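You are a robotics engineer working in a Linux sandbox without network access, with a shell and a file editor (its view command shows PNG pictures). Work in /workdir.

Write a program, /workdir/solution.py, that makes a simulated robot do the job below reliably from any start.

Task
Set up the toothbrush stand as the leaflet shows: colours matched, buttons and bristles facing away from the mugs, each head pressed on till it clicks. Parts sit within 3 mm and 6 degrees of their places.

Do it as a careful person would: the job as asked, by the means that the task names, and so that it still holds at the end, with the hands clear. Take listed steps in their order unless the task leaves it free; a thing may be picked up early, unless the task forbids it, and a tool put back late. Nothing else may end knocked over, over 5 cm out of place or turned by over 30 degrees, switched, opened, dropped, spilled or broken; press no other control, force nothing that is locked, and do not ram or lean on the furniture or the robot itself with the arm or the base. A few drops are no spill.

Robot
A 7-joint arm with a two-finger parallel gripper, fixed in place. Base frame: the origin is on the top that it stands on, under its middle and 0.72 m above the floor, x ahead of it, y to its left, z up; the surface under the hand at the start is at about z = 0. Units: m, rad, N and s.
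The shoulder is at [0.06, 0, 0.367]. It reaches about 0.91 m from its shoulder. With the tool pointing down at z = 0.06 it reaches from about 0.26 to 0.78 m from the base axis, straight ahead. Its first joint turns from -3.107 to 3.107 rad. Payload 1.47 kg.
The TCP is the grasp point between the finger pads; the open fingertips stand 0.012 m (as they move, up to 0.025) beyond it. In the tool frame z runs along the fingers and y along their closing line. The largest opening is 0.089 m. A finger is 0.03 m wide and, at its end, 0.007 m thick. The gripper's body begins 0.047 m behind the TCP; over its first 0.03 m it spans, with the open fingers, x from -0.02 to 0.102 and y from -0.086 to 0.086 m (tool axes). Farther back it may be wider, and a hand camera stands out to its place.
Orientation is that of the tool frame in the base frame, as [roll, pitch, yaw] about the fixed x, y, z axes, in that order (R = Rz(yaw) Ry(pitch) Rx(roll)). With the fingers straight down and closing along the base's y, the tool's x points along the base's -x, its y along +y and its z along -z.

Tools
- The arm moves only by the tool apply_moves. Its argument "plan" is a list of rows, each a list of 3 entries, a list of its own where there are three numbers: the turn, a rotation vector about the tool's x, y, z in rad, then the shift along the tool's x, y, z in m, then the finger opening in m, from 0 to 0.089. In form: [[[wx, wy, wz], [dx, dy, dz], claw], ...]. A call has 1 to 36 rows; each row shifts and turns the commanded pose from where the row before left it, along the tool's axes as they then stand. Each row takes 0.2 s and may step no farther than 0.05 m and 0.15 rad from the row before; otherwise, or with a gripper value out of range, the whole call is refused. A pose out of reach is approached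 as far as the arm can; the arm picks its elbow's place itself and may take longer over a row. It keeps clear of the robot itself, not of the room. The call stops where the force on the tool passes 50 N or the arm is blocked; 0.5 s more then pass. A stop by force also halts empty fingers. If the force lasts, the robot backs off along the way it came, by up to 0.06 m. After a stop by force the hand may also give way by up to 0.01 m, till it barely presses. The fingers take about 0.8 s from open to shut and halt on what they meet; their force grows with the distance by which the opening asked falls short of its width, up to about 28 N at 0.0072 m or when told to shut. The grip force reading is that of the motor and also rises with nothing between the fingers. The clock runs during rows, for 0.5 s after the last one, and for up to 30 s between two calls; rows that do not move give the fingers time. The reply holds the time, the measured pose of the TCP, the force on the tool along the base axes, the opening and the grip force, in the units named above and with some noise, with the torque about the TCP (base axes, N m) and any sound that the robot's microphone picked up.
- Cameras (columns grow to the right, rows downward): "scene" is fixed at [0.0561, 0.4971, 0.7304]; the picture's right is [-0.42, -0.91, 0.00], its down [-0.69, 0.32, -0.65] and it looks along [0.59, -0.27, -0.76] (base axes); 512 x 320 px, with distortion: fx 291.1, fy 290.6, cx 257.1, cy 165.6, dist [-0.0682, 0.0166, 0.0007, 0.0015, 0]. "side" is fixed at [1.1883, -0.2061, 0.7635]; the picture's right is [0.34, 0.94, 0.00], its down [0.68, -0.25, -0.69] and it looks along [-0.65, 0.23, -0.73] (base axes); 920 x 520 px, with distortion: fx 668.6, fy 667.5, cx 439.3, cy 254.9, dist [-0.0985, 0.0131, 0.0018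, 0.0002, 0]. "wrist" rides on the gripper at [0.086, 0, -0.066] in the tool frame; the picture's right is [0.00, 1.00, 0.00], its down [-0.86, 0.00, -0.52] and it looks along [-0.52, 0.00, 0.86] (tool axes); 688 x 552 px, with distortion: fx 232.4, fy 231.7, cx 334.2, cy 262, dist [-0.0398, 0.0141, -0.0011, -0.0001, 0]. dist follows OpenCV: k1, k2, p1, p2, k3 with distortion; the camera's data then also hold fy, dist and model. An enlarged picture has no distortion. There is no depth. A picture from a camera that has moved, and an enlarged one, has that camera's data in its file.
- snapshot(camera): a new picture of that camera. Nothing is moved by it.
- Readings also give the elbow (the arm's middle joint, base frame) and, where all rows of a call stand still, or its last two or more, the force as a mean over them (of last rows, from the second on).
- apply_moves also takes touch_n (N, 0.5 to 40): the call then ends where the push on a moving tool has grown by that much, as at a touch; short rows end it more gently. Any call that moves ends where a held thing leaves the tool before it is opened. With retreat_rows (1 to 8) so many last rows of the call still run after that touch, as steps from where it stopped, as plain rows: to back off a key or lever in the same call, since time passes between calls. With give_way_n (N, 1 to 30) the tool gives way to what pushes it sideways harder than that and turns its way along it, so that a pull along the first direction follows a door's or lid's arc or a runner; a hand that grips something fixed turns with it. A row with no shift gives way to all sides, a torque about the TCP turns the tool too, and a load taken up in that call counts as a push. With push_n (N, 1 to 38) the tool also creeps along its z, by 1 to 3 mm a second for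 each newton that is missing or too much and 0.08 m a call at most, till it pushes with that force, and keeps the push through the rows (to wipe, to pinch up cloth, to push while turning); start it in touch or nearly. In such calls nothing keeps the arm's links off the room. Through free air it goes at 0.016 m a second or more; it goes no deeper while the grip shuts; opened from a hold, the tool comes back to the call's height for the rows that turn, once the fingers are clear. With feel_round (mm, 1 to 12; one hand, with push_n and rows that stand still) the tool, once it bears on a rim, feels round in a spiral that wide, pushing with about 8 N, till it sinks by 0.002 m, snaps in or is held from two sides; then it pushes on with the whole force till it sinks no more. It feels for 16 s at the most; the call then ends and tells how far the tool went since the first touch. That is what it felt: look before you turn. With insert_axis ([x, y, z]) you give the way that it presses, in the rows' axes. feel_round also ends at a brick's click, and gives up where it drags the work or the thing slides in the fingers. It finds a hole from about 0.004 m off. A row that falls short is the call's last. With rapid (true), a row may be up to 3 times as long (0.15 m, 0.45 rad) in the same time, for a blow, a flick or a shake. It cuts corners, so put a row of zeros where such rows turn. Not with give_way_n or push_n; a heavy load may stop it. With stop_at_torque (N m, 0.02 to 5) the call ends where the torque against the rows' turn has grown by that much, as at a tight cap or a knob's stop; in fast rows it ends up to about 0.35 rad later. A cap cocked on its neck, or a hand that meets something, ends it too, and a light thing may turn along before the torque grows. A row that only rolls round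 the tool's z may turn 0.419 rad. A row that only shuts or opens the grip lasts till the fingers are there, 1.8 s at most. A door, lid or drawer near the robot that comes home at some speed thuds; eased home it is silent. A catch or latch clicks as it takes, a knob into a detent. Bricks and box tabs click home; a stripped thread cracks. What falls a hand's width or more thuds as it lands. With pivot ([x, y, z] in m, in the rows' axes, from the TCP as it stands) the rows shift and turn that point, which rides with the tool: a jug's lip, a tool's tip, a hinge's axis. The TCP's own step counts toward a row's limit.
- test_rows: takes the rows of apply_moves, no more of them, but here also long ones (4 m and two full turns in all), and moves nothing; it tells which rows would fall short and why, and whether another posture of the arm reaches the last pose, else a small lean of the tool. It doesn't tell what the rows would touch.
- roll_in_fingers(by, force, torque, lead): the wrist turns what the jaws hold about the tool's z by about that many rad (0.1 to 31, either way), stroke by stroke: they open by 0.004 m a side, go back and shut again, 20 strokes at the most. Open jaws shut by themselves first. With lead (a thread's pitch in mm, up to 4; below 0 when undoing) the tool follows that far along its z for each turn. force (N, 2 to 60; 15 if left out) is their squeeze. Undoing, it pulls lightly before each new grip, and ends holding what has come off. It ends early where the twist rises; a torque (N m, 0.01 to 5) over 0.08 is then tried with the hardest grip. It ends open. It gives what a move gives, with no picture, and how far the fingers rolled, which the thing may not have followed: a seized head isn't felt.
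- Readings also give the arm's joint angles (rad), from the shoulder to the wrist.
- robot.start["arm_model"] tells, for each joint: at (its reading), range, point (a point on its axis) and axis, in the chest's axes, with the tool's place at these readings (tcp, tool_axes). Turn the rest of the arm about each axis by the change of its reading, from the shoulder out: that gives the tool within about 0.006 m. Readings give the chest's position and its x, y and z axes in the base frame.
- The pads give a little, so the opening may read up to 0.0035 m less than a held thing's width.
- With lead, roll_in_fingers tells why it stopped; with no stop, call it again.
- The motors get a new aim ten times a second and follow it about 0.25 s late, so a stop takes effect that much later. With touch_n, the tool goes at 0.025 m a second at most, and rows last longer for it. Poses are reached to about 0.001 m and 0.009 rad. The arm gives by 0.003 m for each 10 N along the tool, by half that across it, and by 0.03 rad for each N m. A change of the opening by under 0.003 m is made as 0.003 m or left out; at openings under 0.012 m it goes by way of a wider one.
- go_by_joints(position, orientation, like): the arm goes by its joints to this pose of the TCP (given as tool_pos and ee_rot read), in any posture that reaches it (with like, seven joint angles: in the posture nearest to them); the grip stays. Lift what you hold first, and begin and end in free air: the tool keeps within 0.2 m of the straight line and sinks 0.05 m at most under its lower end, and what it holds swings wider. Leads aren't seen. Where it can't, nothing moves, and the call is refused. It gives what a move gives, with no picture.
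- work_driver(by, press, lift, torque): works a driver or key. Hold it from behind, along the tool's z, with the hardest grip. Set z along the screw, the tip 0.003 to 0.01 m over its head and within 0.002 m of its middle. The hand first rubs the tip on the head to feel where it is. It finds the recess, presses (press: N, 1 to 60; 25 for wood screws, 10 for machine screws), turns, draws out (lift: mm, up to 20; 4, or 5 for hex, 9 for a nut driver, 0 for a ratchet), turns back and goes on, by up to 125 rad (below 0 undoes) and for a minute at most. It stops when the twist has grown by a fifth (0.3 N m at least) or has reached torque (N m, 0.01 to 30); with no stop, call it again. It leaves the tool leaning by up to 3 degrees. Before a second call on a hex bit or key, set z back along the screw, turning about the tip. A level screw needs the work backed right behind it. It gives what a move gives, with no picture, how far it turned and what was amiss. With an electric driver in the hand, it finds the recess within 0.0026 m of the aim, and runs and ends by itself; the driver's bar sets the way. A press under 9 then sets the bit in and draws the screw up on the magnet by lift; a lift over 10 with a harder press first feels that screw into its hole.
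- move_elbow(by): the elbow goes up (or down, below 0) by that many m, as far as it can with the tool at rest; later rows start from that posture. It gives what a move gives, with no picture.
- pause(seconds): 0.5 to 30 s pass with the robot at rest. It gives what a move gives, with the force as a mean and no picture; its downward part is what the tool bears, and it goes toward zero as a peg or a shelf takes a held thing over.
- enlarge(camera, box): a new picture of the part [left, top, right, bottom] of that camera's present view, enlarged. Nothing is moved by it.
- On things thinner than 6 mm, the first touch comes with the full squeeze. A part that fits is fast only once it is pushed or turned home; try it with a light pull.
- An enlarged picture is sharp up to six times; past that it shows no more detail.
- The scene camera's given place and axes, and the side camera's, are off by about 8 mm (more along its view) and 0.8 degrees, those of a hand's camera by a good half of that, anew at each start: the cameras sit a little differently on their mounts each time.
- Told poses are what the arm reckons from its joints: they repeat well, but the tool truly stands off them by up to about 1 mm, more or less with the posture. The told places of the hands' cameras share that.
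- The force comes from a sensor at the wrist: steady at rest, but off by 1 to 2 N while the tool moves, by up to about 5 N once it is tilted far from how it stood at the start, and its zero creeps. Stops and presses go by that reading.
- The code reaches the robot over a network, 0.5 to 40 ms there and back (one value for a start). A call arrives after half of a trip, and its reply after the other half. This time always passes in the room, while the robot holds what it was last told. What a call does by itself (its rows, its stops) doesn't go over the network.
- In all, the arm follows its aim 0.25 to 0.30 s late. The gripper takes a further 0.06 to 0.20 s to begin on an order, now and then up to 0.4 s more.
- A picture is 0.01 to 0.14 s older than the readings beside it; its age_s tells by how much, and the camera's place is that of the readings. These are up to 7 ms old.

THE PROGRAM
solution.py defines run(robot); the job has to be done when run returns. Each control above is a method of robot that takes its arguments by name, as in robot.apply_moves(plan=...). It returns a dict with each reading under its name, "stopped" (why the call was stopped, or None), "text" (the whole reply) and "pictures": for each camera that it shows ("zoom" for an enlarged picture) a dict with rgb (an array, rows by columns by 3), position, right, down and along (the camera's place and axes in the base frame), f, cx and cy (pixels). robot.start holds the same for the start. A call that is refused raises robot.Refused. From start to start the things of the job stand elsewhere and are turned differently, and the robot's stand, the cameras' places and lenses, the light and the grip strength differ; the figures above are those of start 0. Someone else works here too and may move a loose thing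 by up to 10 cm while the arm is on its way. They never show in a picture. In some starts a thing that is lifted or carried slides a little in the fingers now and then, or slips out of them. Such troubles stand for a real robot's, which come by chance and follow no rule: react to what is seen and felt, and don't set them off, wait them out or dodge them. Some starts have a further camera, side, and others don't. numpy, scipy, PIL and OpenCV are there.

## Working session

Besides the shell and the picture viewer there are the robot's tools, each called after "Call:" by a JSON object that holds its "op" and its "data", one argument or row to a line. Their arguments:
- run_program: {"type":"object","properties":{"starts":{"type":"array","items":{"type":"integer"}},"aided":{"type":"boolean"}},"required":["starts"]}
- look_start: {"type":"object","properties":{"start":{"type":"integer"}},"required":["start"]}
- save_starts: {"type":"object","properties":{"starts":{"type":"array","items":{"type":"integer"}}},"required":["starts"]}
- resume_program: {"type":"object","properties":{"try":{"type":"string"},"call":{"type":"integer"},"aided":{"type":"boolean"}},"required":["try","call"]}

Start 0 reads:
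clock: 0.0
tool_pos: [0.5272, -0.0861, 0.2545]
ee_rot: [-3.14, 0.0, 3.141]
ft_force: [0.0, 0.0, 0.0]
moment: [0.0, 0.0, 0.0]
gripper_width: 0.0888
gripper_force: 0.0
joint angles: [0.229, 0.113, -0.421, 2.136, 0.058, 0.904, 2.916]
elbow: [0.1431, -0.003, 0.6531]
chest position: [-0.0003, 0.0002, 0.3669]
chest axes: [[1.0, 0.0004, 0.0], [-0.0004, 1.0, 0.0], [0.0, 0.0, 1.0]]
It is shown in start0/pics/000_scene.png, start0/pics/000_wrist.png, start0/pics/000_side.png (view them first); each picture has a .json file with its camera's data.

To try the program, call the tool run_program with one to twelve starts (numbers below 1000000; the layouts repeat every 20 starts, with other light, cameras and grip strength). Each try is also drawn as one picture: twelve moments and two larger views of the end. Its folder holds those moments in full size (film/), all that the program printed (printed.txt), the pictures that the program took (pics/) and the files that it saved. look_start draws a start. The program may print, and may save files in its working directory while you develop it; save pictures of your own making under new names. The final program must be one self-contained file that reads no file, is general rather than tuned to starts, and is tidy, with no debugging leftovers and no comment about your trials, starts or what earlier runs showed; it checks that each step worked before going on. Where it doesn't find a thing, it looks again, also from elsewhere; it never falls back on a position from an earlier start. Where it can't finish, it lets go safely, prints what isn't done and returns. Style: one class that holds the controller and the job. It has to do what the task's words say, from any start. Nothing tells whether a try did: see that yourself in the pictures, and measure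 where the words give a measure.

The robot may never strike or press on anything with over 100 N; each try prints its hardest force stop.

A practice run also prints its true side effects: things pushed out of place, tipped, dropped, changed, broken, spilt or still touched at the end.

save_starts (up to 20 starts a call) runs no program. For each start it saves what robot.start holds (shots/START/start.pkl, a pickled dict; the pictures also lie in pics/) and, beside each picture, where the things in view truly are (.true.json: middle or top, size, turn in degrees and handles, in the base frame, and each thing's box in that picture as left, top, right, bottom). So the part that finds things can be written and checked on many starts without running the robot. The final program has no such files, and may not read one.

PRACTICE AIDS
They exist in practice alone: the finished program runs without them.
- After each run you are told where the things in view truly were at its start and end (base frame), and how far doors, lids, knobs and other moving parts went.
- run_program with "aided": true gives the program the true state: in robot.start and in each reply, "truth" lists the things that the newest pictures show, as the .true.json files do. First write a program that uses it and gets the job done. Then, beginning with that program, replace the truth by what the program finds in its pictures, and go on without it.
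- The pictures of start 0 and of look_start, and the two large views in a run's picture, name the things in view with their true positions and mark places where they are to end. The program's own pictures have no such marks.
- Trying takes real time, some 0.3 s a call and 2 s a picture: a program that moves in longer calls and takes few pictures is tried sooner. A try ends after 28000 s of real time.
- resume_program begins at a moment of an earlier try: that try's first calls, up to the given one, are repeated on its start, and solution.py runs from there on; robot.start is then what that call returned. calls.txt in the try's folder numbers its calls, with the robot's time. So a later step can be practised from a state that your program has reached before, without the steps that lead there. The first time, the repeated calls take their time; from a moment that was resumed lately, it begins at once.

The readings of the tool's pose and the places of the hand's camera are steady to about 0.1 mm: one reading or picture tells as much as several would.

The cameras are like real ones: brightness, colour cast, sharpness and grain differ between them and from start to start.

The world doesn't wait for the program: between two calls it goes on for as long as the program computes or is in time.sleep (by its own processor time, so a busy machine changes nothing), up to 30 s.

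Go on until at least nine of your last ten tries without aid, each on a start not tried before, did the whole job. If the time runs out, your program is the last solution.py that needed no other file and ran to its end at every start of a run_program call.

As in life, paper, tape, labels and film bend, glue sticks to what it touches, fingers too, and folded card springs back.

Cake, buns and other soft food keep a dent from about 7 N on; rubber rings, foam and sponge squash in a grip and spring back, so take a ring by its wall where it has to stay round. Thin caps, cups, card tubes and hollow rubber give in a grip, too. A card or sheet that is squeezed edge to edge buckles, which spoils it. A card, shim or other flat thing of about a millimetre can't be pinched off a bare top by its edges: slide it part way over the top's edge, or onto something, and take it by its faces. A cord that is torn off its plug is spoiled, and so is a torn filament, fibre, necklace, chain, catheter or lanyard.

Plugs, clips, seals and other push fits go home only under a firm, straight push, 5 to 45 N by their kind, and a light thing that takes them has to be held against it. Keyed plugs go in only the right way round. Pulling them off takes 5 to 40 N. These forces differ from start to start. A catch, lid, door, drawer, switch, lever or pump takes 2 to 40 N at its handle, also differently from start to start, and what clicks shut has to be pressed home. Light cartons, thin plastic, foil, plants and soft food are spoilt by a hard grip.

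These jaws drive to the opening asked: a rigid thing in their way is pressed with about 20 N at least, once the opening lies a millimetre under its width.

```bash
cd /workdir; ls -laR . | head -50; cat start0/pics/*.json; nproc; free -g; python3 -V; python3 -c "import cv2, scipy, numpy; print(cv2.__version__, scipy.__version__, numpy.__version__)"
```

```text
.:
total 16
drwxr-xr-x  4 agent agent 4096 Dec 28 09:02 .
drwxr-xr-x 22 root  root  4096 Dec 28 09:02 ..
drwxr-xr-x  2 agent agent 4096 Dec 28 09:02 pics
drwxr-xr-x  3 agent agent 4096 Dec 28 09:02 start0

./pics:
total 8
drwxr-xr-x 2 agent agent 4096 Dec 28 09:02 .
drwxr-xr-x 4 agent agent 4096 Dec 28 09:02 ..

./start0:
total 12
drwxr-xr-x 3 agent agent 4096 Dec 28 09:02 .
drwxr-xr-x 4 agent agent 4096 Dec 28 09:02 ..
drwxr-xr-x 2 agent agent 4096 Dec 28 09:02 pics

./start0/pics:
total 1544
drwxr-xr-x 2 agent agent   4096 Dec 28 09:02 .
drwxr-xr-x 3 agent agent   4096 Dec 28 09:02 ..
-rw-r--r-- 1 agent agent    276 Jan  1  1970 000_scene.json
-rw-r--r-- 1 agent agent 286241 Jan  1  1970 000_scene.png
-rw-r--r-- 1 agent agent    274 Jan  1  1970 000_side.json
-rw-r--r-- 1 agent agent 705882 Jan  1  1970 000_side.png
-rw-r--r-- 1 agent agent    278 Jan  1  1970 000_wrist.json
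-rw-r--r-- 1 agent agent 563708 Jan  1  1970 000_wrist.png
{"position": [0.0561, 0.4971, 0.7304], "right": [-0.4222, -0.9065, 0.0], "down": [-0.6892, 0.321, -0.6496], "along": [0.5889, -0.2743, -0.7602], "f": 291.1, "cx": 257.1, "cy": 165.6, "fy": 290.6, "dist": [-0.0682, 0.0166, 0.0007, 0.0015, 0], "model": "radial", "age_s": 0.061}{"position": [1.1883, -0.2061, 0.7635], "right": [0.3395, 0.9406, 0.0], "down": [0.6835, -0.2467, -0.687], "along": [-0.6462, 0.2332, -0.7266], "f": 668.6, "cx": 439.3, "cy": 254.9, "fy": 667.5, "dist": [-0.0985, 0.0131, 0.0018, 0.0002, 0], "model": "radial", "age_s": 0.08}{"position": [0.4399, -0.0861, 0.3201], "right": [-0.0024, 1.0, -0.0021], "down": [0.8567, 0.0032, 0.5157], "along": [0.5157, -0.0005, -0.8567], "f": 232.4, "cx": 334.2, "cy": 262.0, "fy": 231.7, "dist": [-0.0398, 0.0141, -0.0011, -0.0001, 0], "model": "radial", "age_s": 0.034}2
               total        used        free      shared  buff/cache   available
Mem:               3           0           3           0           0           3
Swap:              0           0           0
Python 3.13.15
4.12.0 1.16.1 2.3.5
```

View /workdir/start0/pics/000_scene.png

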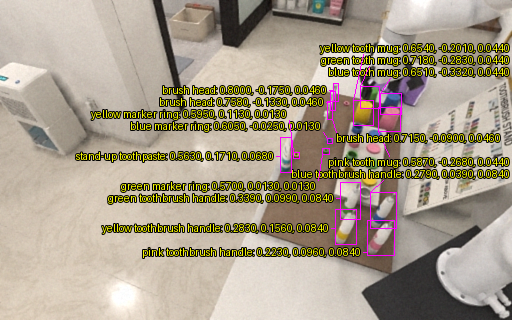

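View /workdir/start0/pics/000_wrist.png

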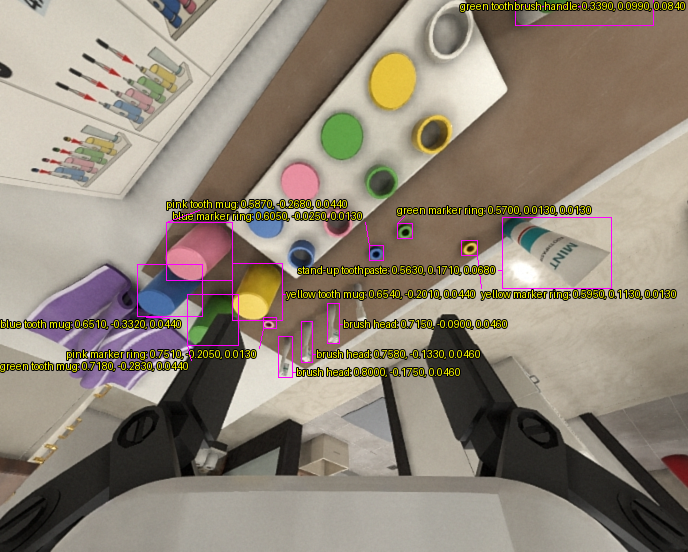

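View /workdir/start0/pics/000_side.png

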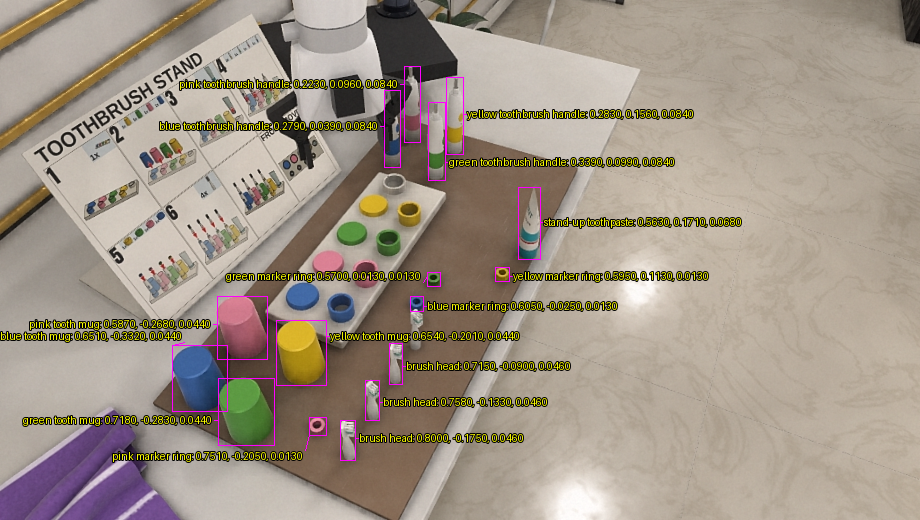

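Call:
{"op": "save_starts", "data": {
  "starts": [0,1,2,3,4,5,6,7,8,9,10,11,12,13,14,15,16,17,18,19]
}}

```text
shots/0: start.pkl, pics/000_scene.true.json, pics/000_wrist.true.json, pics/000_side.true.json
shots/1: start.pkl, pics/000_scene.true.json, pics/000_wrist.true.json, pics/000_side.true.json
shots/2: start.pkl, pics/000_scene.true.json, pics/000_wrist.true.json, pics/000_side.true.json
shots/3: start.pkl, pics/000_scene.true.json, pics/000_wrist.true.json, pics/000_side.true.json
shots/4: start.pkl, pics/000_scene.true.json, pics/000_wrist.true.json, pics/000_side.true.json
shots/5: start.pkl, pics/000_scene.true.json, pics/000_wrist.true.json, pics/000_side.true.json
shots/6: start.pkl, pics/000_scene.true.json, pics/000_wrist.true.json, pics/000_side.true.json
shots/7: start.pkl, pics/000_scene.true.json, pics/000_wrist.true.json, pics/000_side.true.json
shots/8: start.pkl, pics/000_scene.true.json, pics/000_wrist.true.json, pics/000_side.true.json
shots/9: start.pkl, pics/000_scene.true.json, pics/000_wrist.true.json, pics/000_side.true.json
shots/10: start.pkl, pics/000_scene.true.json, pics/000_wrist.true.json, pics/000_side.true.json
shots/11: start.pkl, pics/000_scene.true.json, pics/000_wrist.true.json, pics/000_side.true.json
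shots/12: start.pkl, pics/000_scene.true.json, pics/000_wrist.true.json, pics/000_side.true.json
shots/13: start.pkl, pics/000_scene.true.json, pics/000_wrist.true.json, pics/000_side.true.json
shots/14: start.pkl, pics/000_scene.true.json, pics/000_wrist.true.json, pics/000_side.true.json
shots/15: start.pkl, pics/000_scene.true.json, pics/000_wrist.true.json, pics/000_side.true.json
shots/16: start.pkl, pics/000_scene.true.json, pics/000_wrist.true.json, pics/000_side.true.json
shots/17: start.pkl, pics/000_scene.true.json, pics/000_wrist.true.json, pics/000_side.true.json
shots/18: start.pkl, pics/000_scene.true.json, pics/000_wrist.true.json, pics/000_side.true.json
shots/19: start.pkl, pics/000_scene.true.json, pics/000_wrist.true.json, pics/000_side.true.json
```

```bash
cd /workdir; ls shots/0 shots/0/pics; cat shots/0/pics/000_side.true.json; echo; python3 -c "
import pickle
d=pickle.load(open('shots/0/start.pkl','rb'))
for k,v in d.items():
    if k=='pictures':
        for c,p in v.items(): print(c,{kk:(vv if kk!='rgb' else vv.shape) for kk,vv in p.items()})
    else: print(k,':',v)
"
```

```text
shots/0:
pics
start.pkl

shots/0/pics:
000_scene.json
000_scene.png
000_scene.true.json
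000_side.json
000_side.png
000_side.true.json
000_wrist.json
000_wrist.png
000_wrist.true.json
{"time_s": 0.0, "things": [{"name": "blue tooth mug", "centre": [0.651, -0.332, 0.044], "size": [0.057, 0.056, 0.072], "yaw": 136.0, "tilt": 0, "foot_top_z": [0.008, 0.08], "box": [172, 345, 227, 411]}, {"name": "blue toothbrush handle", "centre": [0.279, 0.039, 0.084], "size": [0.027, 0.027, 0.151], "yaw": 140.0, "tilt": 0, "foot_top_z": [0.008, 0.159], "box": [384, 90, 400, 167]}, {"name": "blue marker ring", "centre": [0.605, -0.025, 0.013], "size": [0.02, 0.019, 0.01], "yaw": 52.0, "tilt": 0, "foot_top_z": [0.008, 0.018], "box": [410, 296, 423, 311]}, {"name": "pink tooth mug", "centre": [0.587, -0.268, 0.044], "size": [0.057, 0.056, 0.072], "yaw": 136.0, "tilt": 0, "foot_top_z": [0.008, 0.08], "box": [217, 296, 267, 359]}, {"name": "pink toothbrush handle", "centre": [0.223, 0.096, 0.084], "size": [0.027, 0.027, 0.151], "yaw": 152.0, "tilt": 0, "foot_top_z": [0.008, 0.159], "box": [404, 66, 420, 142]}, {"name": "pink marker ring", "centre": [0.751, -0.205, 0.013], "size": [0.02, 0.019, 0.01], "yaw": 86.0, "tilt": 0, "foot_top_z": [0.008, 0.018], "box": [309, 417, 326, 435]}, {"name": "green tooth mug", "centre": [0.718, -0.283, 0.044], "size": [0.057, 0.056, 0.072], "yaw": 10.0, "tilt": 0, "foot_top_z": [0.008, 0.08], "box": [218, 378, 274, 445]}, {"name": "green toothbrush handle", "centre": [0.339, 0.099, 0.084], "size": [0.027, 0.027, 0.151], "yaw": 149.0, "tilt": 0, "foot_top_z": [0.008, 0.159], "box": [428, 102, 445, 180]}, {"name": "green marker ring", "centre": [0.57, 0.013, 0.013], "size": [0.02, 0.019, 0.01], "yaw": -138.0, "tilt": 0, "foot_top_z": [0.008, 0.018], "box": [427, 272, 440, 286]}, {"name": "yellow tooth mug", "centre": [0.654, -0.201, 0.044], "size":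 [0.057, 0.056, 0.072], "yaw": 133.0, "tilt": 0, "foot_top_z": [0.008, 0.08], "box": [276, 320, 326, 385]}, {"name": "yellow toothbrush handle", "centre": [0.283, 0.156, 0.084], "size": [0.027, 0.027, 0.151], "yaw": 118.0, "tilt": 0, "foot_top_z": [0.008, 0.159], "box": [446, 77, 463, 154]}, {"name": "yellow marker ring", "centre": [0.595, 0.113, 0.013], "size": [0.02, 0.019, 0.01], "yaw": -14.0, "tilt": 0, "foot_top_z": [0.008, 0.018], "box": [495, 267, 509, 281]}, {"name": "stand-up toothpaste", "centre": [0.563, 0.171, 0.068], "size": [0.044, 0.03, 0.12], "yaw": -18.0, "tilt": 0, "foot_top_z": [0.008, 0.128], "box": [518, 187, 540, 259]}, {"name": "brush head", "centre": [0.8, -0.175, 0.046], "size": [0.014, 0.018, 0.076], "yaw": 156.0, "tilt": 0, "foot_top_z": [0.008, 0.084], "box": [340, 420, 355, 460]}, {"name": "brush head", "centre": [0.758, -0.133, 0.046], "size": [0.014, 0.018, 0.076], "yaw": 121.0, "tilt": 0, "foot_top_z": [0.008, 0.084], "box": [365, 380, 379, 420]}, {"name": "brush head", "centre": [0.715, -0.09, 0.046], "size": [0.014, 0.018, 0.076], "yaw": 149.0, "tilt": 0, "foot_top_z": [0.008, 0.084], "box": [389, 343, 402, 384]}]}
stopped : None
text : clock: 0.0
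tool_pos: [0.5272, -0.0861, 0.2545]
ee_rot: [-3.14, 0.0, 3.141]
ft_force: [0.0, 0.0, 0.0]
moment: [0.0, 0.0, 0.0]
gripper_width: 0.0888
gripper_force: 0.0
joint angles: [0.229, 0.113, -0.421, 2.136, 0.058, 0.904, 2.916]
elbow: [0.1431, -0.003, 0.6531]
chest position: [-0.0003, 0.0002, 0.3669]
chest axes: [[1.0, 0.0004, 0.0], [-0.0004, 1.0, 0.0], [0.0, 0.0, 1.0]]
clock : 0.0
tool_pos : [0.5272, -0.0861, 0.2545]
ee_rot : [-3.14, 0.0, 3.141]
ft_force : [0.0, 0.0, 0.0]
moment : [0.0, 0.0, 0.0]
gripper_width : 0.0888
gripper_force : 0.0
joint angles : [0.229, 0.113, -0.421, 2.136, 0.058, 0.904, 2.916]
elbow : [0.1431, -0.003, 0.6531]
chest position : [-0.0003, 0.0002, 0.3669]
chest axes : [[1.0, 0.0004, 0.0], [-0.0004, 1.0, 0.0], [0.0, 0.0, 1.0]]
scene {'position': array([0.0561, 0.4971, 0.7304]), 'right': array([-0.4222, -0.9065,  0.    ]), 'down': array([-0.6892,  0.321 , -0.6496]), 'along': array([ 0.5889, -0.2743, -0.7602]), 'f': 291.1, 'cx': 257.1, 'cy': 165.6, 'fy': 290.6, 'dist': array([-0.0682,  0.0166,  0.0007,  0.0015,  0.    ]), 'model': 'radial', 'age_s': 0.061, 'rgb': (320, 512, 3)}
wrist {'position': array([ 0.4399, -0.0861,  0.3201]), 'right': array([-0.0024,  1.    , -0.0021]), 'down': array([0.8567, 0.0032, 0.5157]), 'along': array([ 5.157e-01, -5.000e-04, -8.567e-01]), 'f': 232.4, 'cx': 334.2, 'cy': 262.0, 'fy': 231.7, 'dist': array([-0.0398,  0.0141, -0.0011, -0.0001,  0.    ]), 'model': 'radial', 'age_s': 0.034, 'rgb': (552, 688, 3)}
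side {'position': array([ 1.1883, -0.2061,  0.7635]), 'right': array([0.3395, 0.9406, 0.    ]), 'down': array([ 0.6835, -0.2467, -0.687 ]), 'along': array([-0.6462,  0.2332, -0.7266]), 'f': 668.6, 'cx': 439.3, 'cy': 254.9, 'fy': 667.5, 'dist': array([-0.0985,  0.0131,  0.0018,  0.0002,  0.    ]), 'model': 'radial', 'age_s': 0.08, 'rgb': (520, 920, 3)}
arm_model : {'at': [0.22811, 0.11292, -0.41993, 2.13628, 0.0569, 0.90338, 2.91662], 'range': [[-3.05433, 3.05433], [-2.02458, 2.05949], [-3.05433, 3.05433], [-0.05236, 3.15905], [-3.05433, 3.05433], [-1.65806, 3.10669], [-3.05433, 3.05433]], 'point': [[0.06, 0.0, 0.0], [0.06, 0.0, 0.0], [0.0922, 0.0075, 0.2912], [0.1434, -0.0026, 0.2858], [0.4532, -0.0691, 0.1344], [0.4532, -0.0691, 0.1344], [0.5272, -0.0861, 0.0373]], 'axis': [[0.0, 0.0, 1.0], [-0.2261, 0.9741, 0.0], [0.1098, 0.0255, 0.9936], [0.1881, 0.9811, -0.0459], [0.7652, -0.1757, -0.6194], [0.2228, 0.9749, -0.0013], [-0.0008, -0.0011, -1.0]], 'slides': [False, False, False, False, False, False, False], 'tcp': [0.5271, -0.0863, -0.1125], 'tool_axes': [[-1.0, -0.0003, 0.0008], [-0.0003, 1.0, -0.0011], [-0.0008, -0.0011, -1.0]]}
```

Call:
{"op": "look_start", "data": {
  "start": 1
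}}

```text
clock: 0.0
tool_pos: [0.4385, 0.0547, 0.3203]
ee_rot: [-3.141, 0.0, -3.142]
ft_force: [0.0, 0.0, 0.0]
moment: [0.0, 0.0, 0.0]
gripper_width: 0.0888
gripper_force: 0.1
joint angles: [1.464, -0.745, -1.094, 2.306, -0.675, 1.306, -2.429]
elbow: [0.087, -0.185, 0.5991]
chest position: [-0.0001, 0.0, 0.3669]
chest axes: [[1.0, 0.0004, 0.0], [-0.0004, 1.0, 0.0], [0.0, 0.0, 1.0]]
pictures: runs/002_start1/pics/000_scene.png, runs/002_start1/pics/000_wrist.png, runs/002_start1/pics/000_side.png
```

```bash
cd /workdir; cat > mont.py <<'E'
import sys,cv2,numpy as np
def mont(files,out,cols,w):
    ims=[]
    for f in files:
        im=cv2.imread(f); h=int(im.shape[0]*w/im.shape[1]); ims.append(cv2.resize(im,(w,h),interpolation=cv2.INTER_AREA if w<im.shape[1] else cv2.INTER_CUBIC))
    H=max(i.shape[0] for i in ims)
    ims=[np.pad(i,((0,H-i.shape[0]),(0,0),(0,0))) for i in ims]
    while len(ims)%cols: ims.append(np.zeros_like(ims[0]))
    cv2.imwrite(out,np.vstack([np.hstack(ims[i:i+cols]) for i in range(0,len(ims),cols)]))
if __name__=='__main__':
    mont(sys.argv[4:],sys.argv[1],int(sys.argv[2]),int(sys.argv[3]))
E
mkdir -p v; python3 mont.py v/side_a.png 3 660 shots/{0,1,2,3,4,5,6,7,8}/pics/000_side.png; python3 mont.py v/side_b.png 3 660 shots/{9,10,11,12,13,14,15,16,17,18,19}/pics/000_side.png
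python3 - <<'E'
import cv2
im=cv2.imread('/workdir/shots/0/pics/000_side.png')
cv2.imwrite('/workdir/v/leaf.png',cv2.resize(im[0:330,10:350],None,fx=4,fy=4,interpolation=cv2.INTER_CUBIC))
E
```

```text
(no output)
```

View /workdir/v/side_a.png

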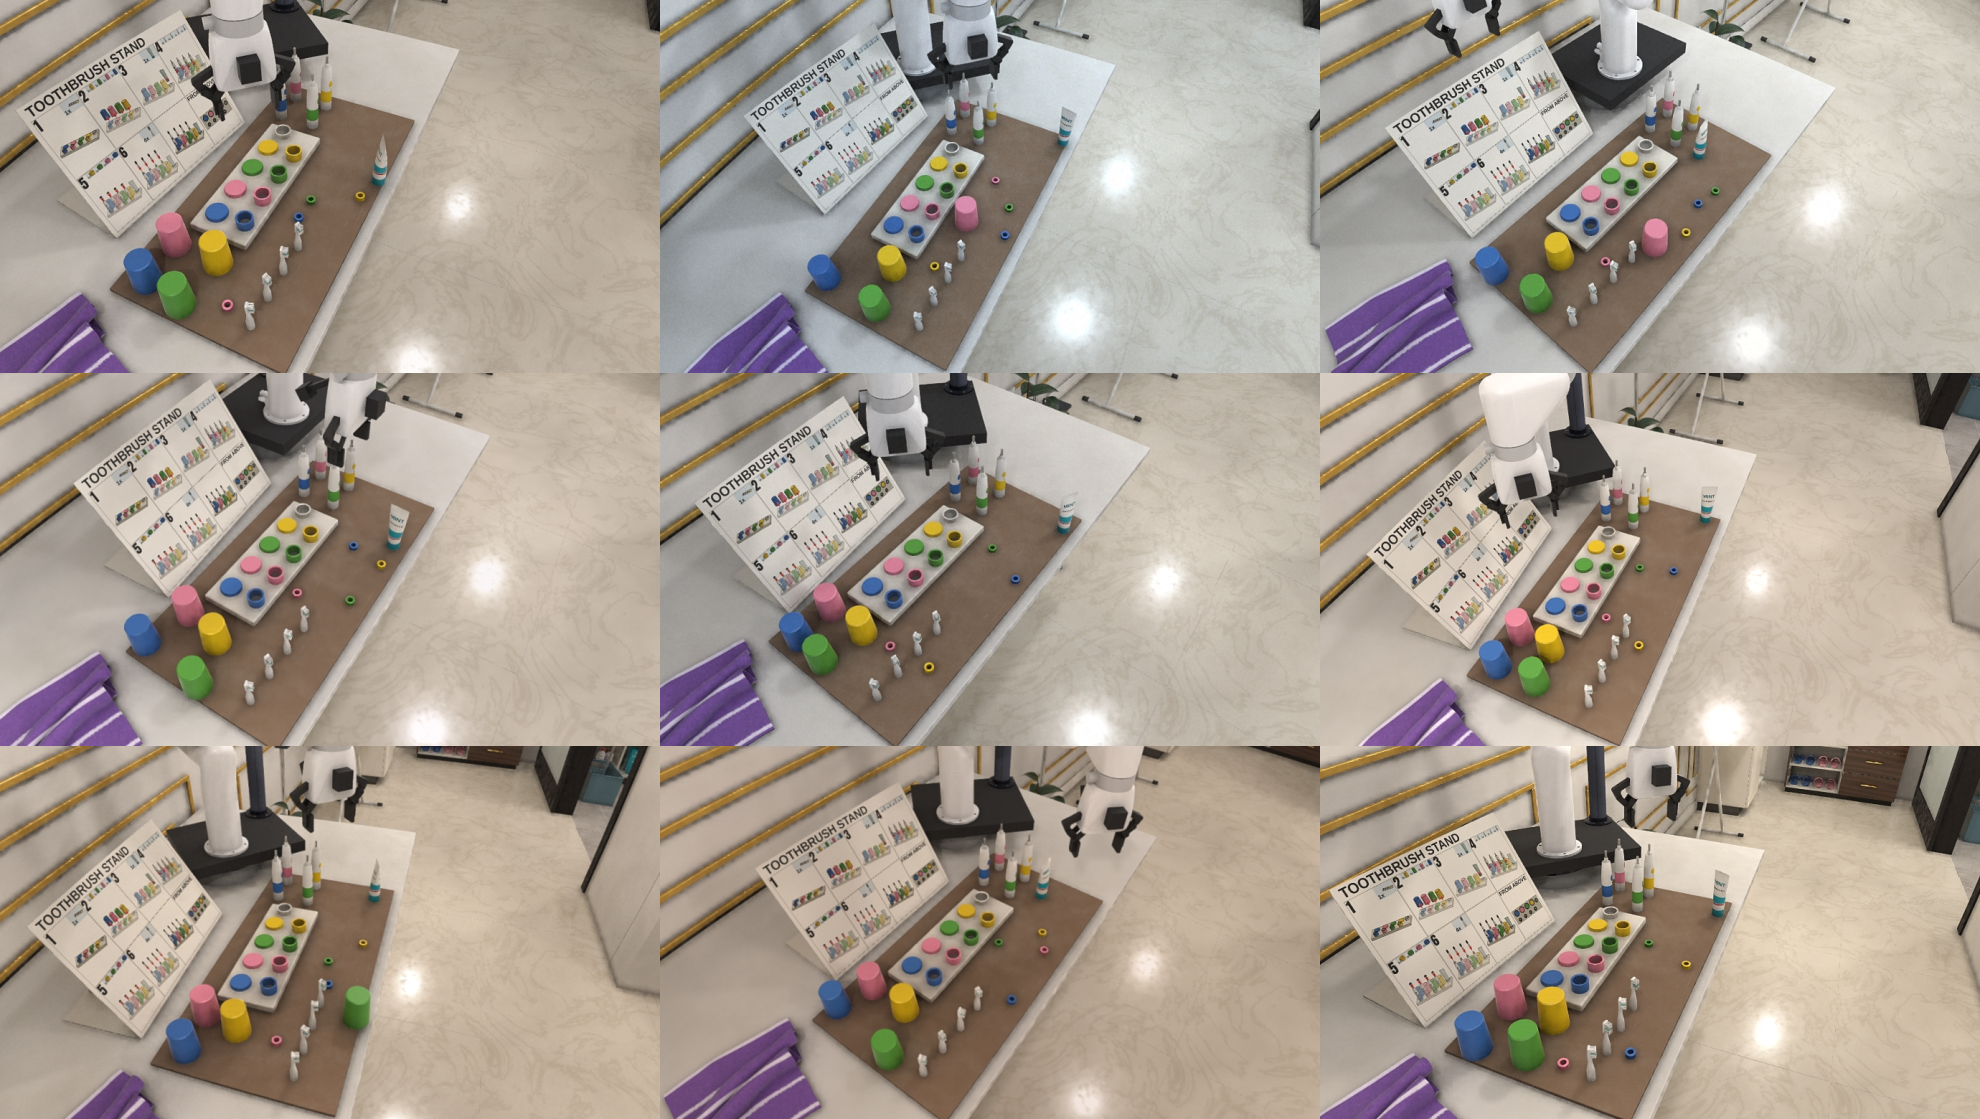

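View /workdir/v/side_b.png

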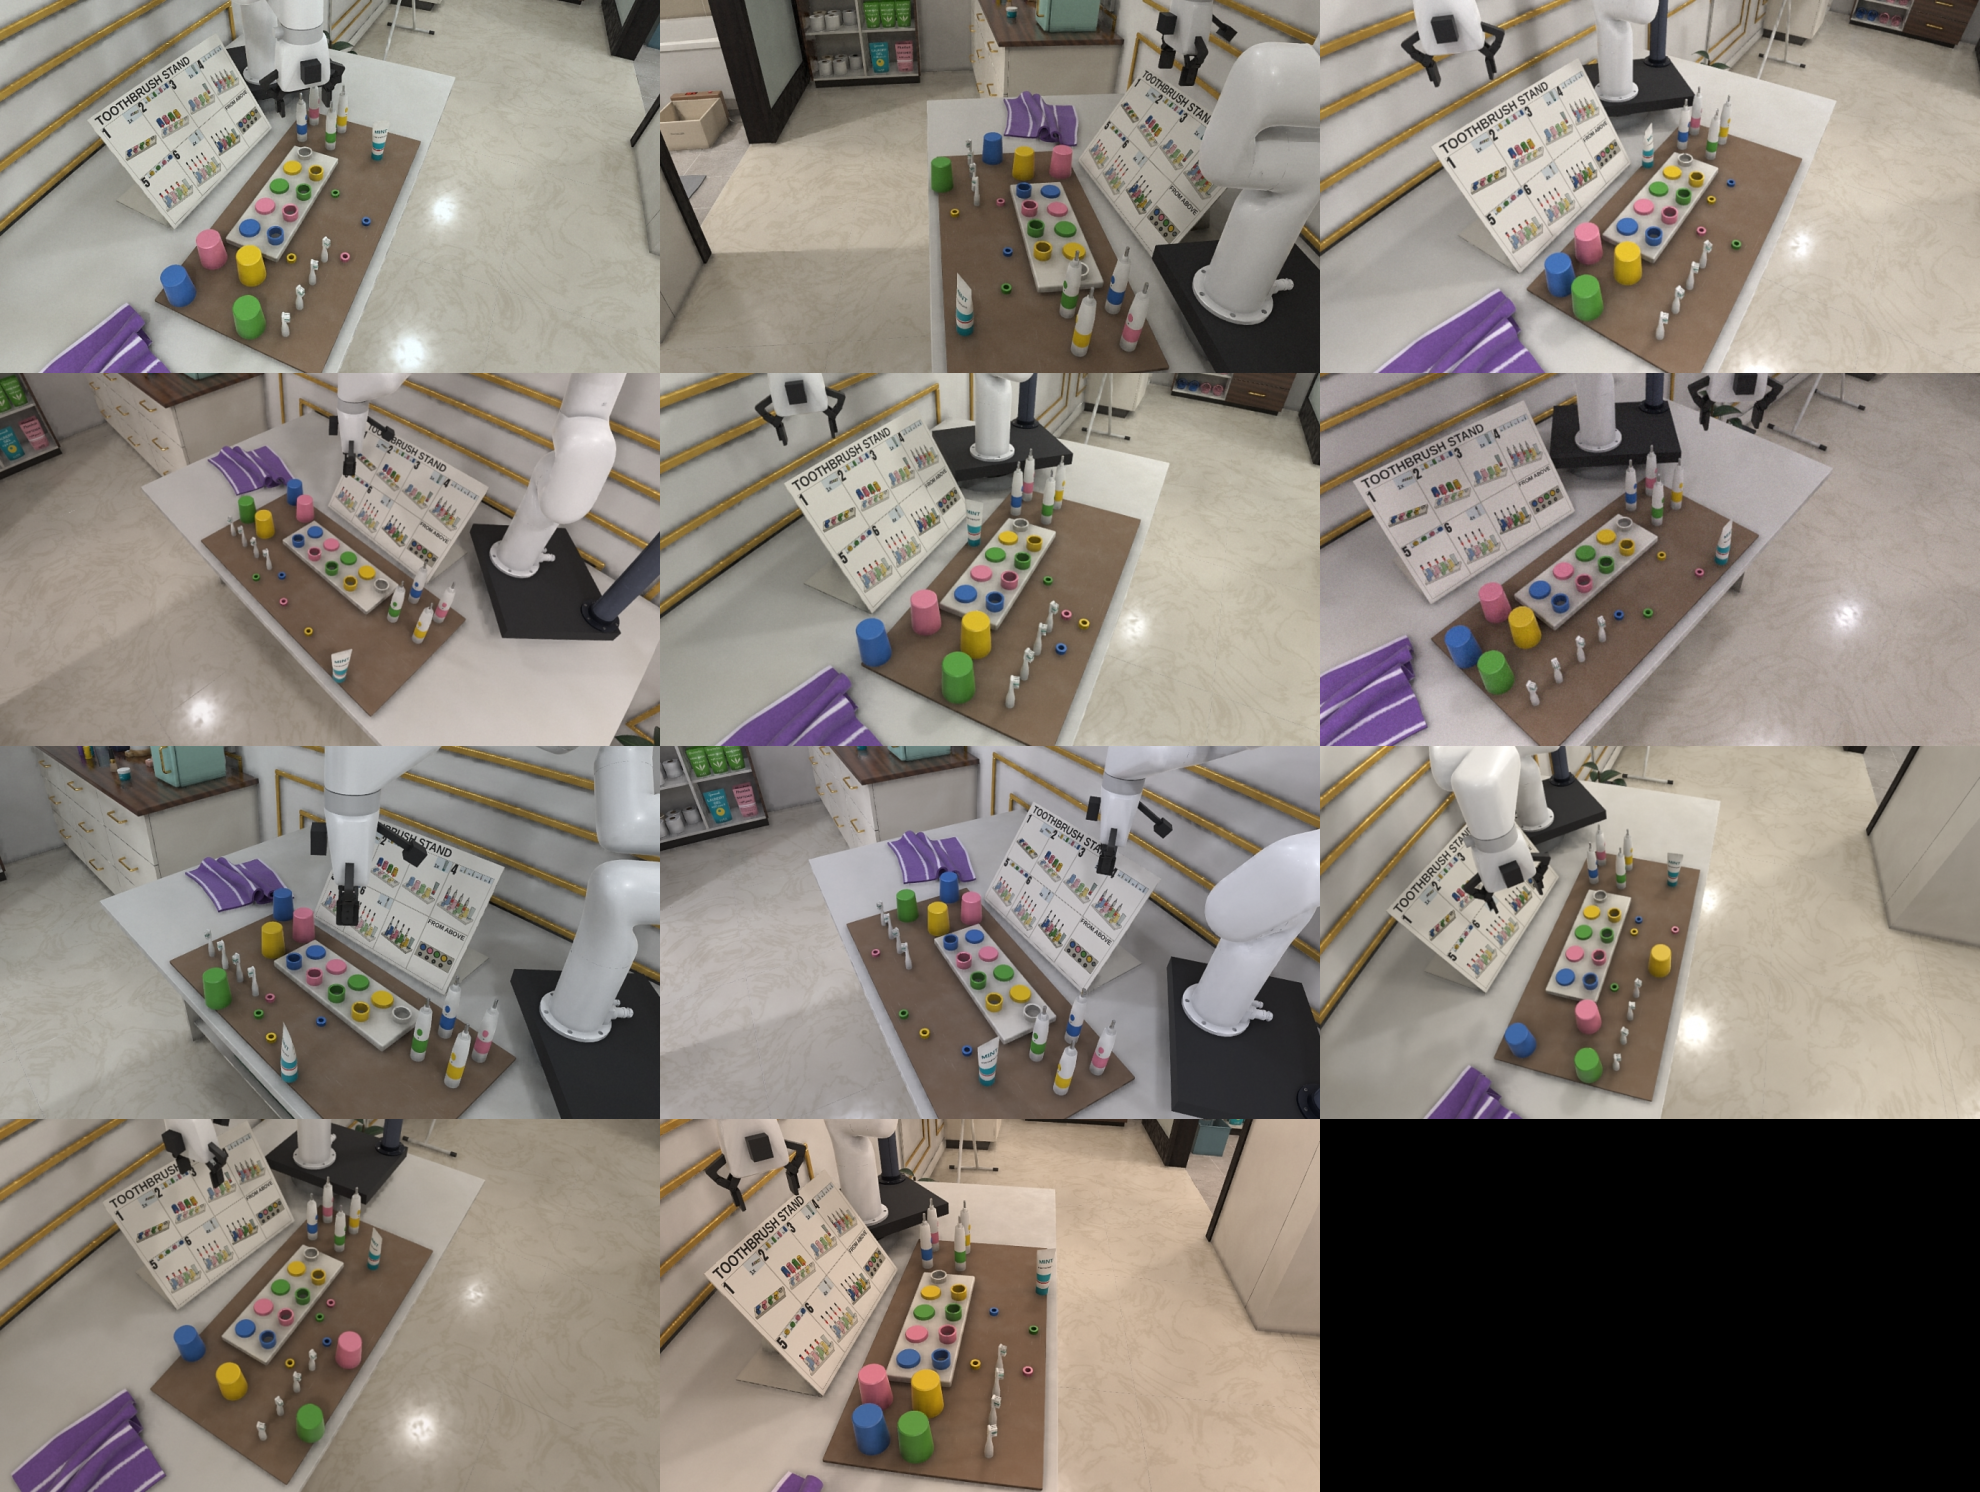

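```bash
cd /workdir; cat > solution.py <<'E'
def run(robot):
    print(robot.start.keys())
    print(robot.start.get('truth'))
    for box in ([430,70,720,350],[440,90,580,230],[520,120,660,260],[590,150,720,280],[430,190,570,310],[520,220,660,350]):
        r=robot.enlarge(camera='side',box=box)
        print(r['text'], {k:(v if k!='rgb' else v.shape) for k,v in r['pictures']['zoom'].items()})
E
python3 - <<'E'
import json,glob
for s in range(20):
    d={}
    for f in glob.glob(f'/workdir/shots/{s}/pics/*.true.json'):
        for t in json.load(open(f))['things']:
            d[(t['name'],tuple(t['centre']))]=t
    print('--',s, len(d))
    print('; '.join(f"{k[0].replace('tooth','').replace('marker ','').replace('brush ','')} {k[1][0]:.3f},{k[1][1]:.3f},{t['yaw']:.0f}" for k,t in sorted(d.items(),key=lambda kv:(kv[0][0].split()[-1],kv[0][0]))))
E
```

```text
-- 0 16
blue handle 0.279,0.039,140; green handle 0.339,0.099,149; pink handle 0.223,0.096,152; yellow handle 0.283,0.156,118; head 0.800,-0.175,156; head 0.758,-0.133,121; head 0.715,-0.090,149; blue  mug 0.651,-0.332,136; green  mug 0.718,-0.283,10; pink  mug 0.587,-0.268,136; yellow  mug 0.654,-0.201,133; blue ring 0.605,-0.025,52; green ring 0.570,0.013,-138; pink ring 0.751,-0.205,86; yellow ring 0.595,0.113,-14; stand-up paste 0.563,0.171,-18
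-- 1 16
blue handle 0.279,0.039,140; green handle 0.339,0.099,149; pink handle 0.223,0.096,152; yellow handle 0.283,0.156,118; head 0.800,-0.175,156; head 0.758,-0.133,121; head 0.715,-0.090,149; blue  mug 0.632,-0.347,136; green  mug 0.733,-0.254,9; pink  mug 0.581,-0.009,51; yellow  mug 0.654,-0.201,133; blue ring 0.649,0.064,-145; green ring 0.579,0.100,-64; pink ring 0.489,0.096,50; yellow ring 0.677,-0.112,-71; stand-up paste 0.415,0.320,33
-- 2 16
blue handle 0.225,-0.070,95; green handle 0.310,-0.070,104; pink handle 0.225,0.010,107; yellow handle 0.310,0.010,73; head 0.442,-0.589,111; head 0.442,-0.531,76; head 0.442,-0.470,104; blue  mug 0.237,-0.618,34; green  mug 0.352,-0.601,-24; pink  mug 0.456,-0.351,-106; yellow  mug 0.320,-0.505,88; blue ring 0.469,-0.200,63; green ring 0.481,-0.143,-148; pink ring 0.402,-0.452,-168; yellow ring 0.493,-0.284,-104; stand-up paste 0.382,-0.067,-84
-- 3 16
blue handle 0.225,-0.170,95; green handle 0.310,-0.170,104; pink handle 0.225,-0.090,107; yellow handle 0.310,-0.090,73; head 0.442,-0.689,111; head 0.442,-0.631,76; head 0.442,-0.570,104; blue  mug 0.195,-0.703,-55; green  mug 0.339,-0.717,180; pink  mug 0.225,-0.605,90; yellow  mug 0.312,-0.627,61; blue ring 0.420,-0.267,-158; green ring 0.487,-0.405,162; pink ring 0.383,-0.447,45; yellow ring 0.499,-0.283,-100; stand-up paste 0.495,-0.212,-4
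-- 4 16
blue handle 0.279,0.110,140; green handle 0.339,0.170,149; pink handle 0.223,0.166,152; yellow handle 0.283,0.226,118; head 0.800,-0.104,156; head 0.758,-0.062,121; head 0.715,-0.019,149; blue  mug 0.651,-0.261,136; green  mug 0.709,-0.212,-132; pink  mug 0.587,-0.198,136; yellow  mug 0.654,-0.131,133; blue ring 0.567,0.210,-114; green ring 0.469,0.174,-144; pink ring 0.696,-0.076,11; yellow ring 0.754,-0.003,-93; stand-up paste 0.430,0.359,-73
-- 5 16
blue handle 0.244,0.145,140; green handle 0.304,0.205,149; pink handle 0.187,0.202,152; yellow handle 0.247,0.262,118; head 0.764,-0.069,156; head 0.723,-0.027,121; head 0.680,0.016,149; blue  mug 0.615,-0.226,136; green  mug 0.682,-0.159,129; pink  mug 0.552,-0.162,136; yellow  mug 0.617,-0.111,151; blue ring 0.505,0.236,73; green ring 0.464,0.160,-106; pink ring 0.580,0.030,-159; yellow ring 0.677,0.072,-17; stand-up paste 0.355,0.407,-111
-- 6 16
blue handle 0.244,0.074,140; green handle 0.304,0.134,149; pink handle 0.187,0.131,152; yellow handle 0.247,0.191,118; head 0.765,-0.139,156; head 0.723,-0.098,121; head 0.680,-0.055,149; blue  mug 0.615,-0.297,136; green  mug 0.702,0.032,161; pink  mug 0.552,-0.233,136; yellow  mug 0.616,-0.193,45; blue ring 0.598,0.027,48; green ring 0.536,0.064,-41; pink ring 0.679,-0.135,6; yellow ring 0.522,0.169,-76; stand-up paste 0.376,0.304,-25
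-- 7 16
blue handle 0.279,0.039,140; green handle 0.339,0.099,149; pink handle 0.223,0.096,152; yellow handle 0.283,0.156,118; head 0.800,-0.175,156; head 0.758,-0.133,121; head 0.715,-0.090,149; blue  mug 0.623,-0.346,-34; green  mug 0.754,-0.240,-94; pink  mug 0.587,-0.268,136; yellow  mug 0.654,-0.201,133; blue ring 0.669,0.027,-14; green ring 0.506,0.033,107; pink ring 0.548,0.135,-160; yellow ring 0.493,0.147,-29; stand-up paste 0.358,0.183,132
-- 8 16
blue handle 0.244,0.074,140; green handle 0.304,0.134,149; pink handle 0.187,0.131,152; yellow handle 0.247,0.191,118; head 0.765,-0.139,156; head 0.723,-0.098,121; head 0.680,-0.055,149; blue  mug 0.627,-0.310,133; green  mug 0.682,-0.230,129; pink  mug 0.552,-0.233,136; yellow  mug 0.619,-0.166,133; blue ring 0.744,-0.063,-37; green ring 0.460,0.097,116; pink ring 0.722,-0.177,41; yellow ring 0.564,0.140,-59; stand-up paste 0.404,0.315,-161
-- 9 16
blue handle 0.279,0.039,140; green handle 0.339,0.099,149; pink handle 0.223,0.096,152; yellow handle 0.283,0.156,118; head 0.800,-0.175,156; head 0.758,-0.133,121; head 0.715,-0.090,149; blue  mug 0.650,-0.347,-174; green  mug 0.761,-0.233,39; pink  mug 0.587,-0.268,136; yellow  mug 0.654,-0.201,133; blue ring 0.613,0.076,-159; green ring 0.508,0.043,72; pink ring 0.685,-0.008,21; yellow ring 0.648,-0.114,-46; stand-up paste 0.420,0.200,-101
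-- 10 16
blue handle 0.225,-0.070,95; green handle 0.310,-0.070,104; pink handle 0.225,0.010,107; yellow handle 0.310,0.010,73; head 0.442,-0.589,111; head 0.442,-0.530,76; head 0.442,-0.470,104; blue  mug 0.378,-0.609,-89; green  mug 0.519,-0.494,62; pink  mug 0.210,-0.524,144; yellow  mug 0.308,-0.526,85; blue ring 0.393,-0.234,-98; green ring 0.411,-0.134,138; pink ring 0.384,-0.405,135; yellow ring 0.494,-0.374,40; stand-up paste 0.495,-0.052,117
-- 11 16
blue handle 0.244,0.145,140; green handle 0.304,0.205,149; pink handle 0.187,0.202,152; yellow handle 0.247,0.262,118; head 0.764,-0.069,156; head 0.723,-0.027,121; head 0.680,0.016,149; blue  mug 0.615,-0.226,136; green  mug 0.677,-0.184,-44; pink  mug 0.552,-0.162,136; yellow  mug 0.619,-0.095,133; blue ring 0.421,0.214,-66; green ring 0.607,0.144,158; pink ring 0.553,0.085,129; yellow ring 0.467,0.143,64; stand-up paste 0.298,0.032,143
-- 12 16
blue handle 0.315,0.074,140; green handle 0.375,0.134,149; pink handle 0.258,0.131,152; yellow handle 0.318,0.191,118; head 0.835,-0.140,156; head 0.794,-0.098,121; head 0.751,-0.055,149; blue  mug 0.661,-0.313,116; green  mug 0.803,-0.220,-50; pink  mug 0.622,-0.233,135; yellow  mug 0.739,-0.156,117; blue ring 0.668,0.016,146; green ring 0.738,0.026,-171; pink ring 0.653,0.103,-116; yellow ring 0.583,0.187,39; stand-up paste 0.507,0.296,19
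-- 13 16
blue handle 0.244,0.004,140; green handle 0.304,0.064,149; pink handle 0.187,0.060,152; yellow handle 0.247,0.120,118; head 0.765,-0.210,156; head 0.723,-0.168,121; head 0.680,-0.125,149; blue  mug 0.595,-0.408,-10; green  mug 0.710,-0.284,28; pink  mug 0.552,-0.304,136; yellow  mug 0.632,-0.229,-112; blue ring 0.689,-0.084,143; green ring 0.515,-0.029,-79; pink ring 0.617,-0.037,176; yellow ring 0.648,-0.015,-129; stand-up paste 0.335,-0.139,51
-- 14 16
blue handle 0.244,0.074,140; green handle 0.304,0.134,149; pink handle 0.187,0.131,152; yellow handle 0.247,0.191,118; head 0.765,-0.139,156; head 0.723,-0.098,121; head 0.680,-0.055,149; blue  mug 0.655,-0.283,166; green  mug 0.715,-0.213,-99; pink  mug 0.552,-0.233,136; yellow  mug 0.619,-0.166,133; blue ring 0.584,0.023,129; green ring 0.584,0.084,29; pink ring 0.483,0.210,11; yellow ring 0.424,0.132,-52; stand-up paste 0.445,0.268,-42
-- 15 16
blue handle 0.279,-0.032,140; green handle 0.339,0.028,149; pink handle 0.223,0.025,152; yellow handle 0.283,0.085,118; head 0.800,-0.245,156; head 0.758,-0.204,121; head 0.715,-0.161,149; blue  mug 0.649,-0.430,174; green  mug 0.748,-0.096,129; pink  mug 0.587,-0.339,136; yellow  mug 0.654,-0.272,133; blue ring 0.525,-0.044,55; green ring 0.654,-0.056,84; pink ring 0.638,-0.104,-104; yellow ring 0.619,0.006,-138; stand-up paste 0.574,0.089,115
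-- 16 16
blue handle 0.315,0.074,140; green handle 0.375,0.135,149; pink handle 0.258,0.131,152; yellow handle 0.318,0.191,118; head 0.835,-0.139,156; head 0.794,-0.098,121; head 0.751,-0.055,149; blue  mug 0.710,-0.305,-104; green  mug 0.789,-0.193,154; pink  mug 0.622,-0.233,136; yellow  mug 0.689,-0.166,133; blue ring 0.506,0.166,-160; green ring 0.660,0.121,-5; pink ring 0.801,-0.029,24; yellow ring 0.600,0.153,18; stand-up paste 0.452,0.211,49
-- 17 16
blue handle 0.315,0.074,140; green handle 0.375,0.134,149; pink handle 0.258,0.131,152; yellow handle 0.318,0.191,118; head 0.835,-0.140,156; head 0.794,-0.098,121; head 0.751,-0.055,149; blue  mug 0.686,-0.297,136; green  mug 0.809,-0.194,134; pink  mug 0.711,-0.144,-43; yellow  mug 0.670,0.076,49; blue ring 0.515,0.110,-18; green ring 0.664,-0.050,32; pink ring 0.596,0.176,-21; yellow ring 0.545,0.077,-92; stand-up paste 0.443,0.271,49
-- 18 16
blue handle 0.270,0.125,-175; green handle 0.270,0.210,-166; pink handle 0.190,0.125,-163; yellow handle 0.190,0.210,163; head 0.789,0.342,-159; head 0.730,0.342,166; head 0.670,0.342,-166; blue  mug 0.717,0.088,90; green  mug 0.726,0.410,-54; pink  mug 0.546,0.394,82; yellow  mug 0.738,0.225,-39; blue ring 0.540,0.335,-106; green ring 0.492,0.286,162; pink ring 0.443,0.287,-88; yellow ring 0.629,0.295,-51; stand-up paste 0.278,0.316,56
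-- 19 16
blue handle 0.244,0.074,140; green handle 0.304,0.134,149; pink handle 0.187,0.131,152; yellow handle 0.247,0.191,118; head 0.765,-0.139,156; head 0.723,-0.098,121; head 0.680,-0.055,149; blue  mug 0.626,-0.280,-39; green  mug 0.682,-0.230,129; pink  mug 0.552,-0.233,136; yellow  mug 0.619,-0.166,133; blue ring 0.492,0.091,101; green ring 0.590,0.120,-116; pink ring 0.670,0.030,-97; yellow ring 0.594,-0.039,-67; stand-up paste 0.499,0.232,-116
```

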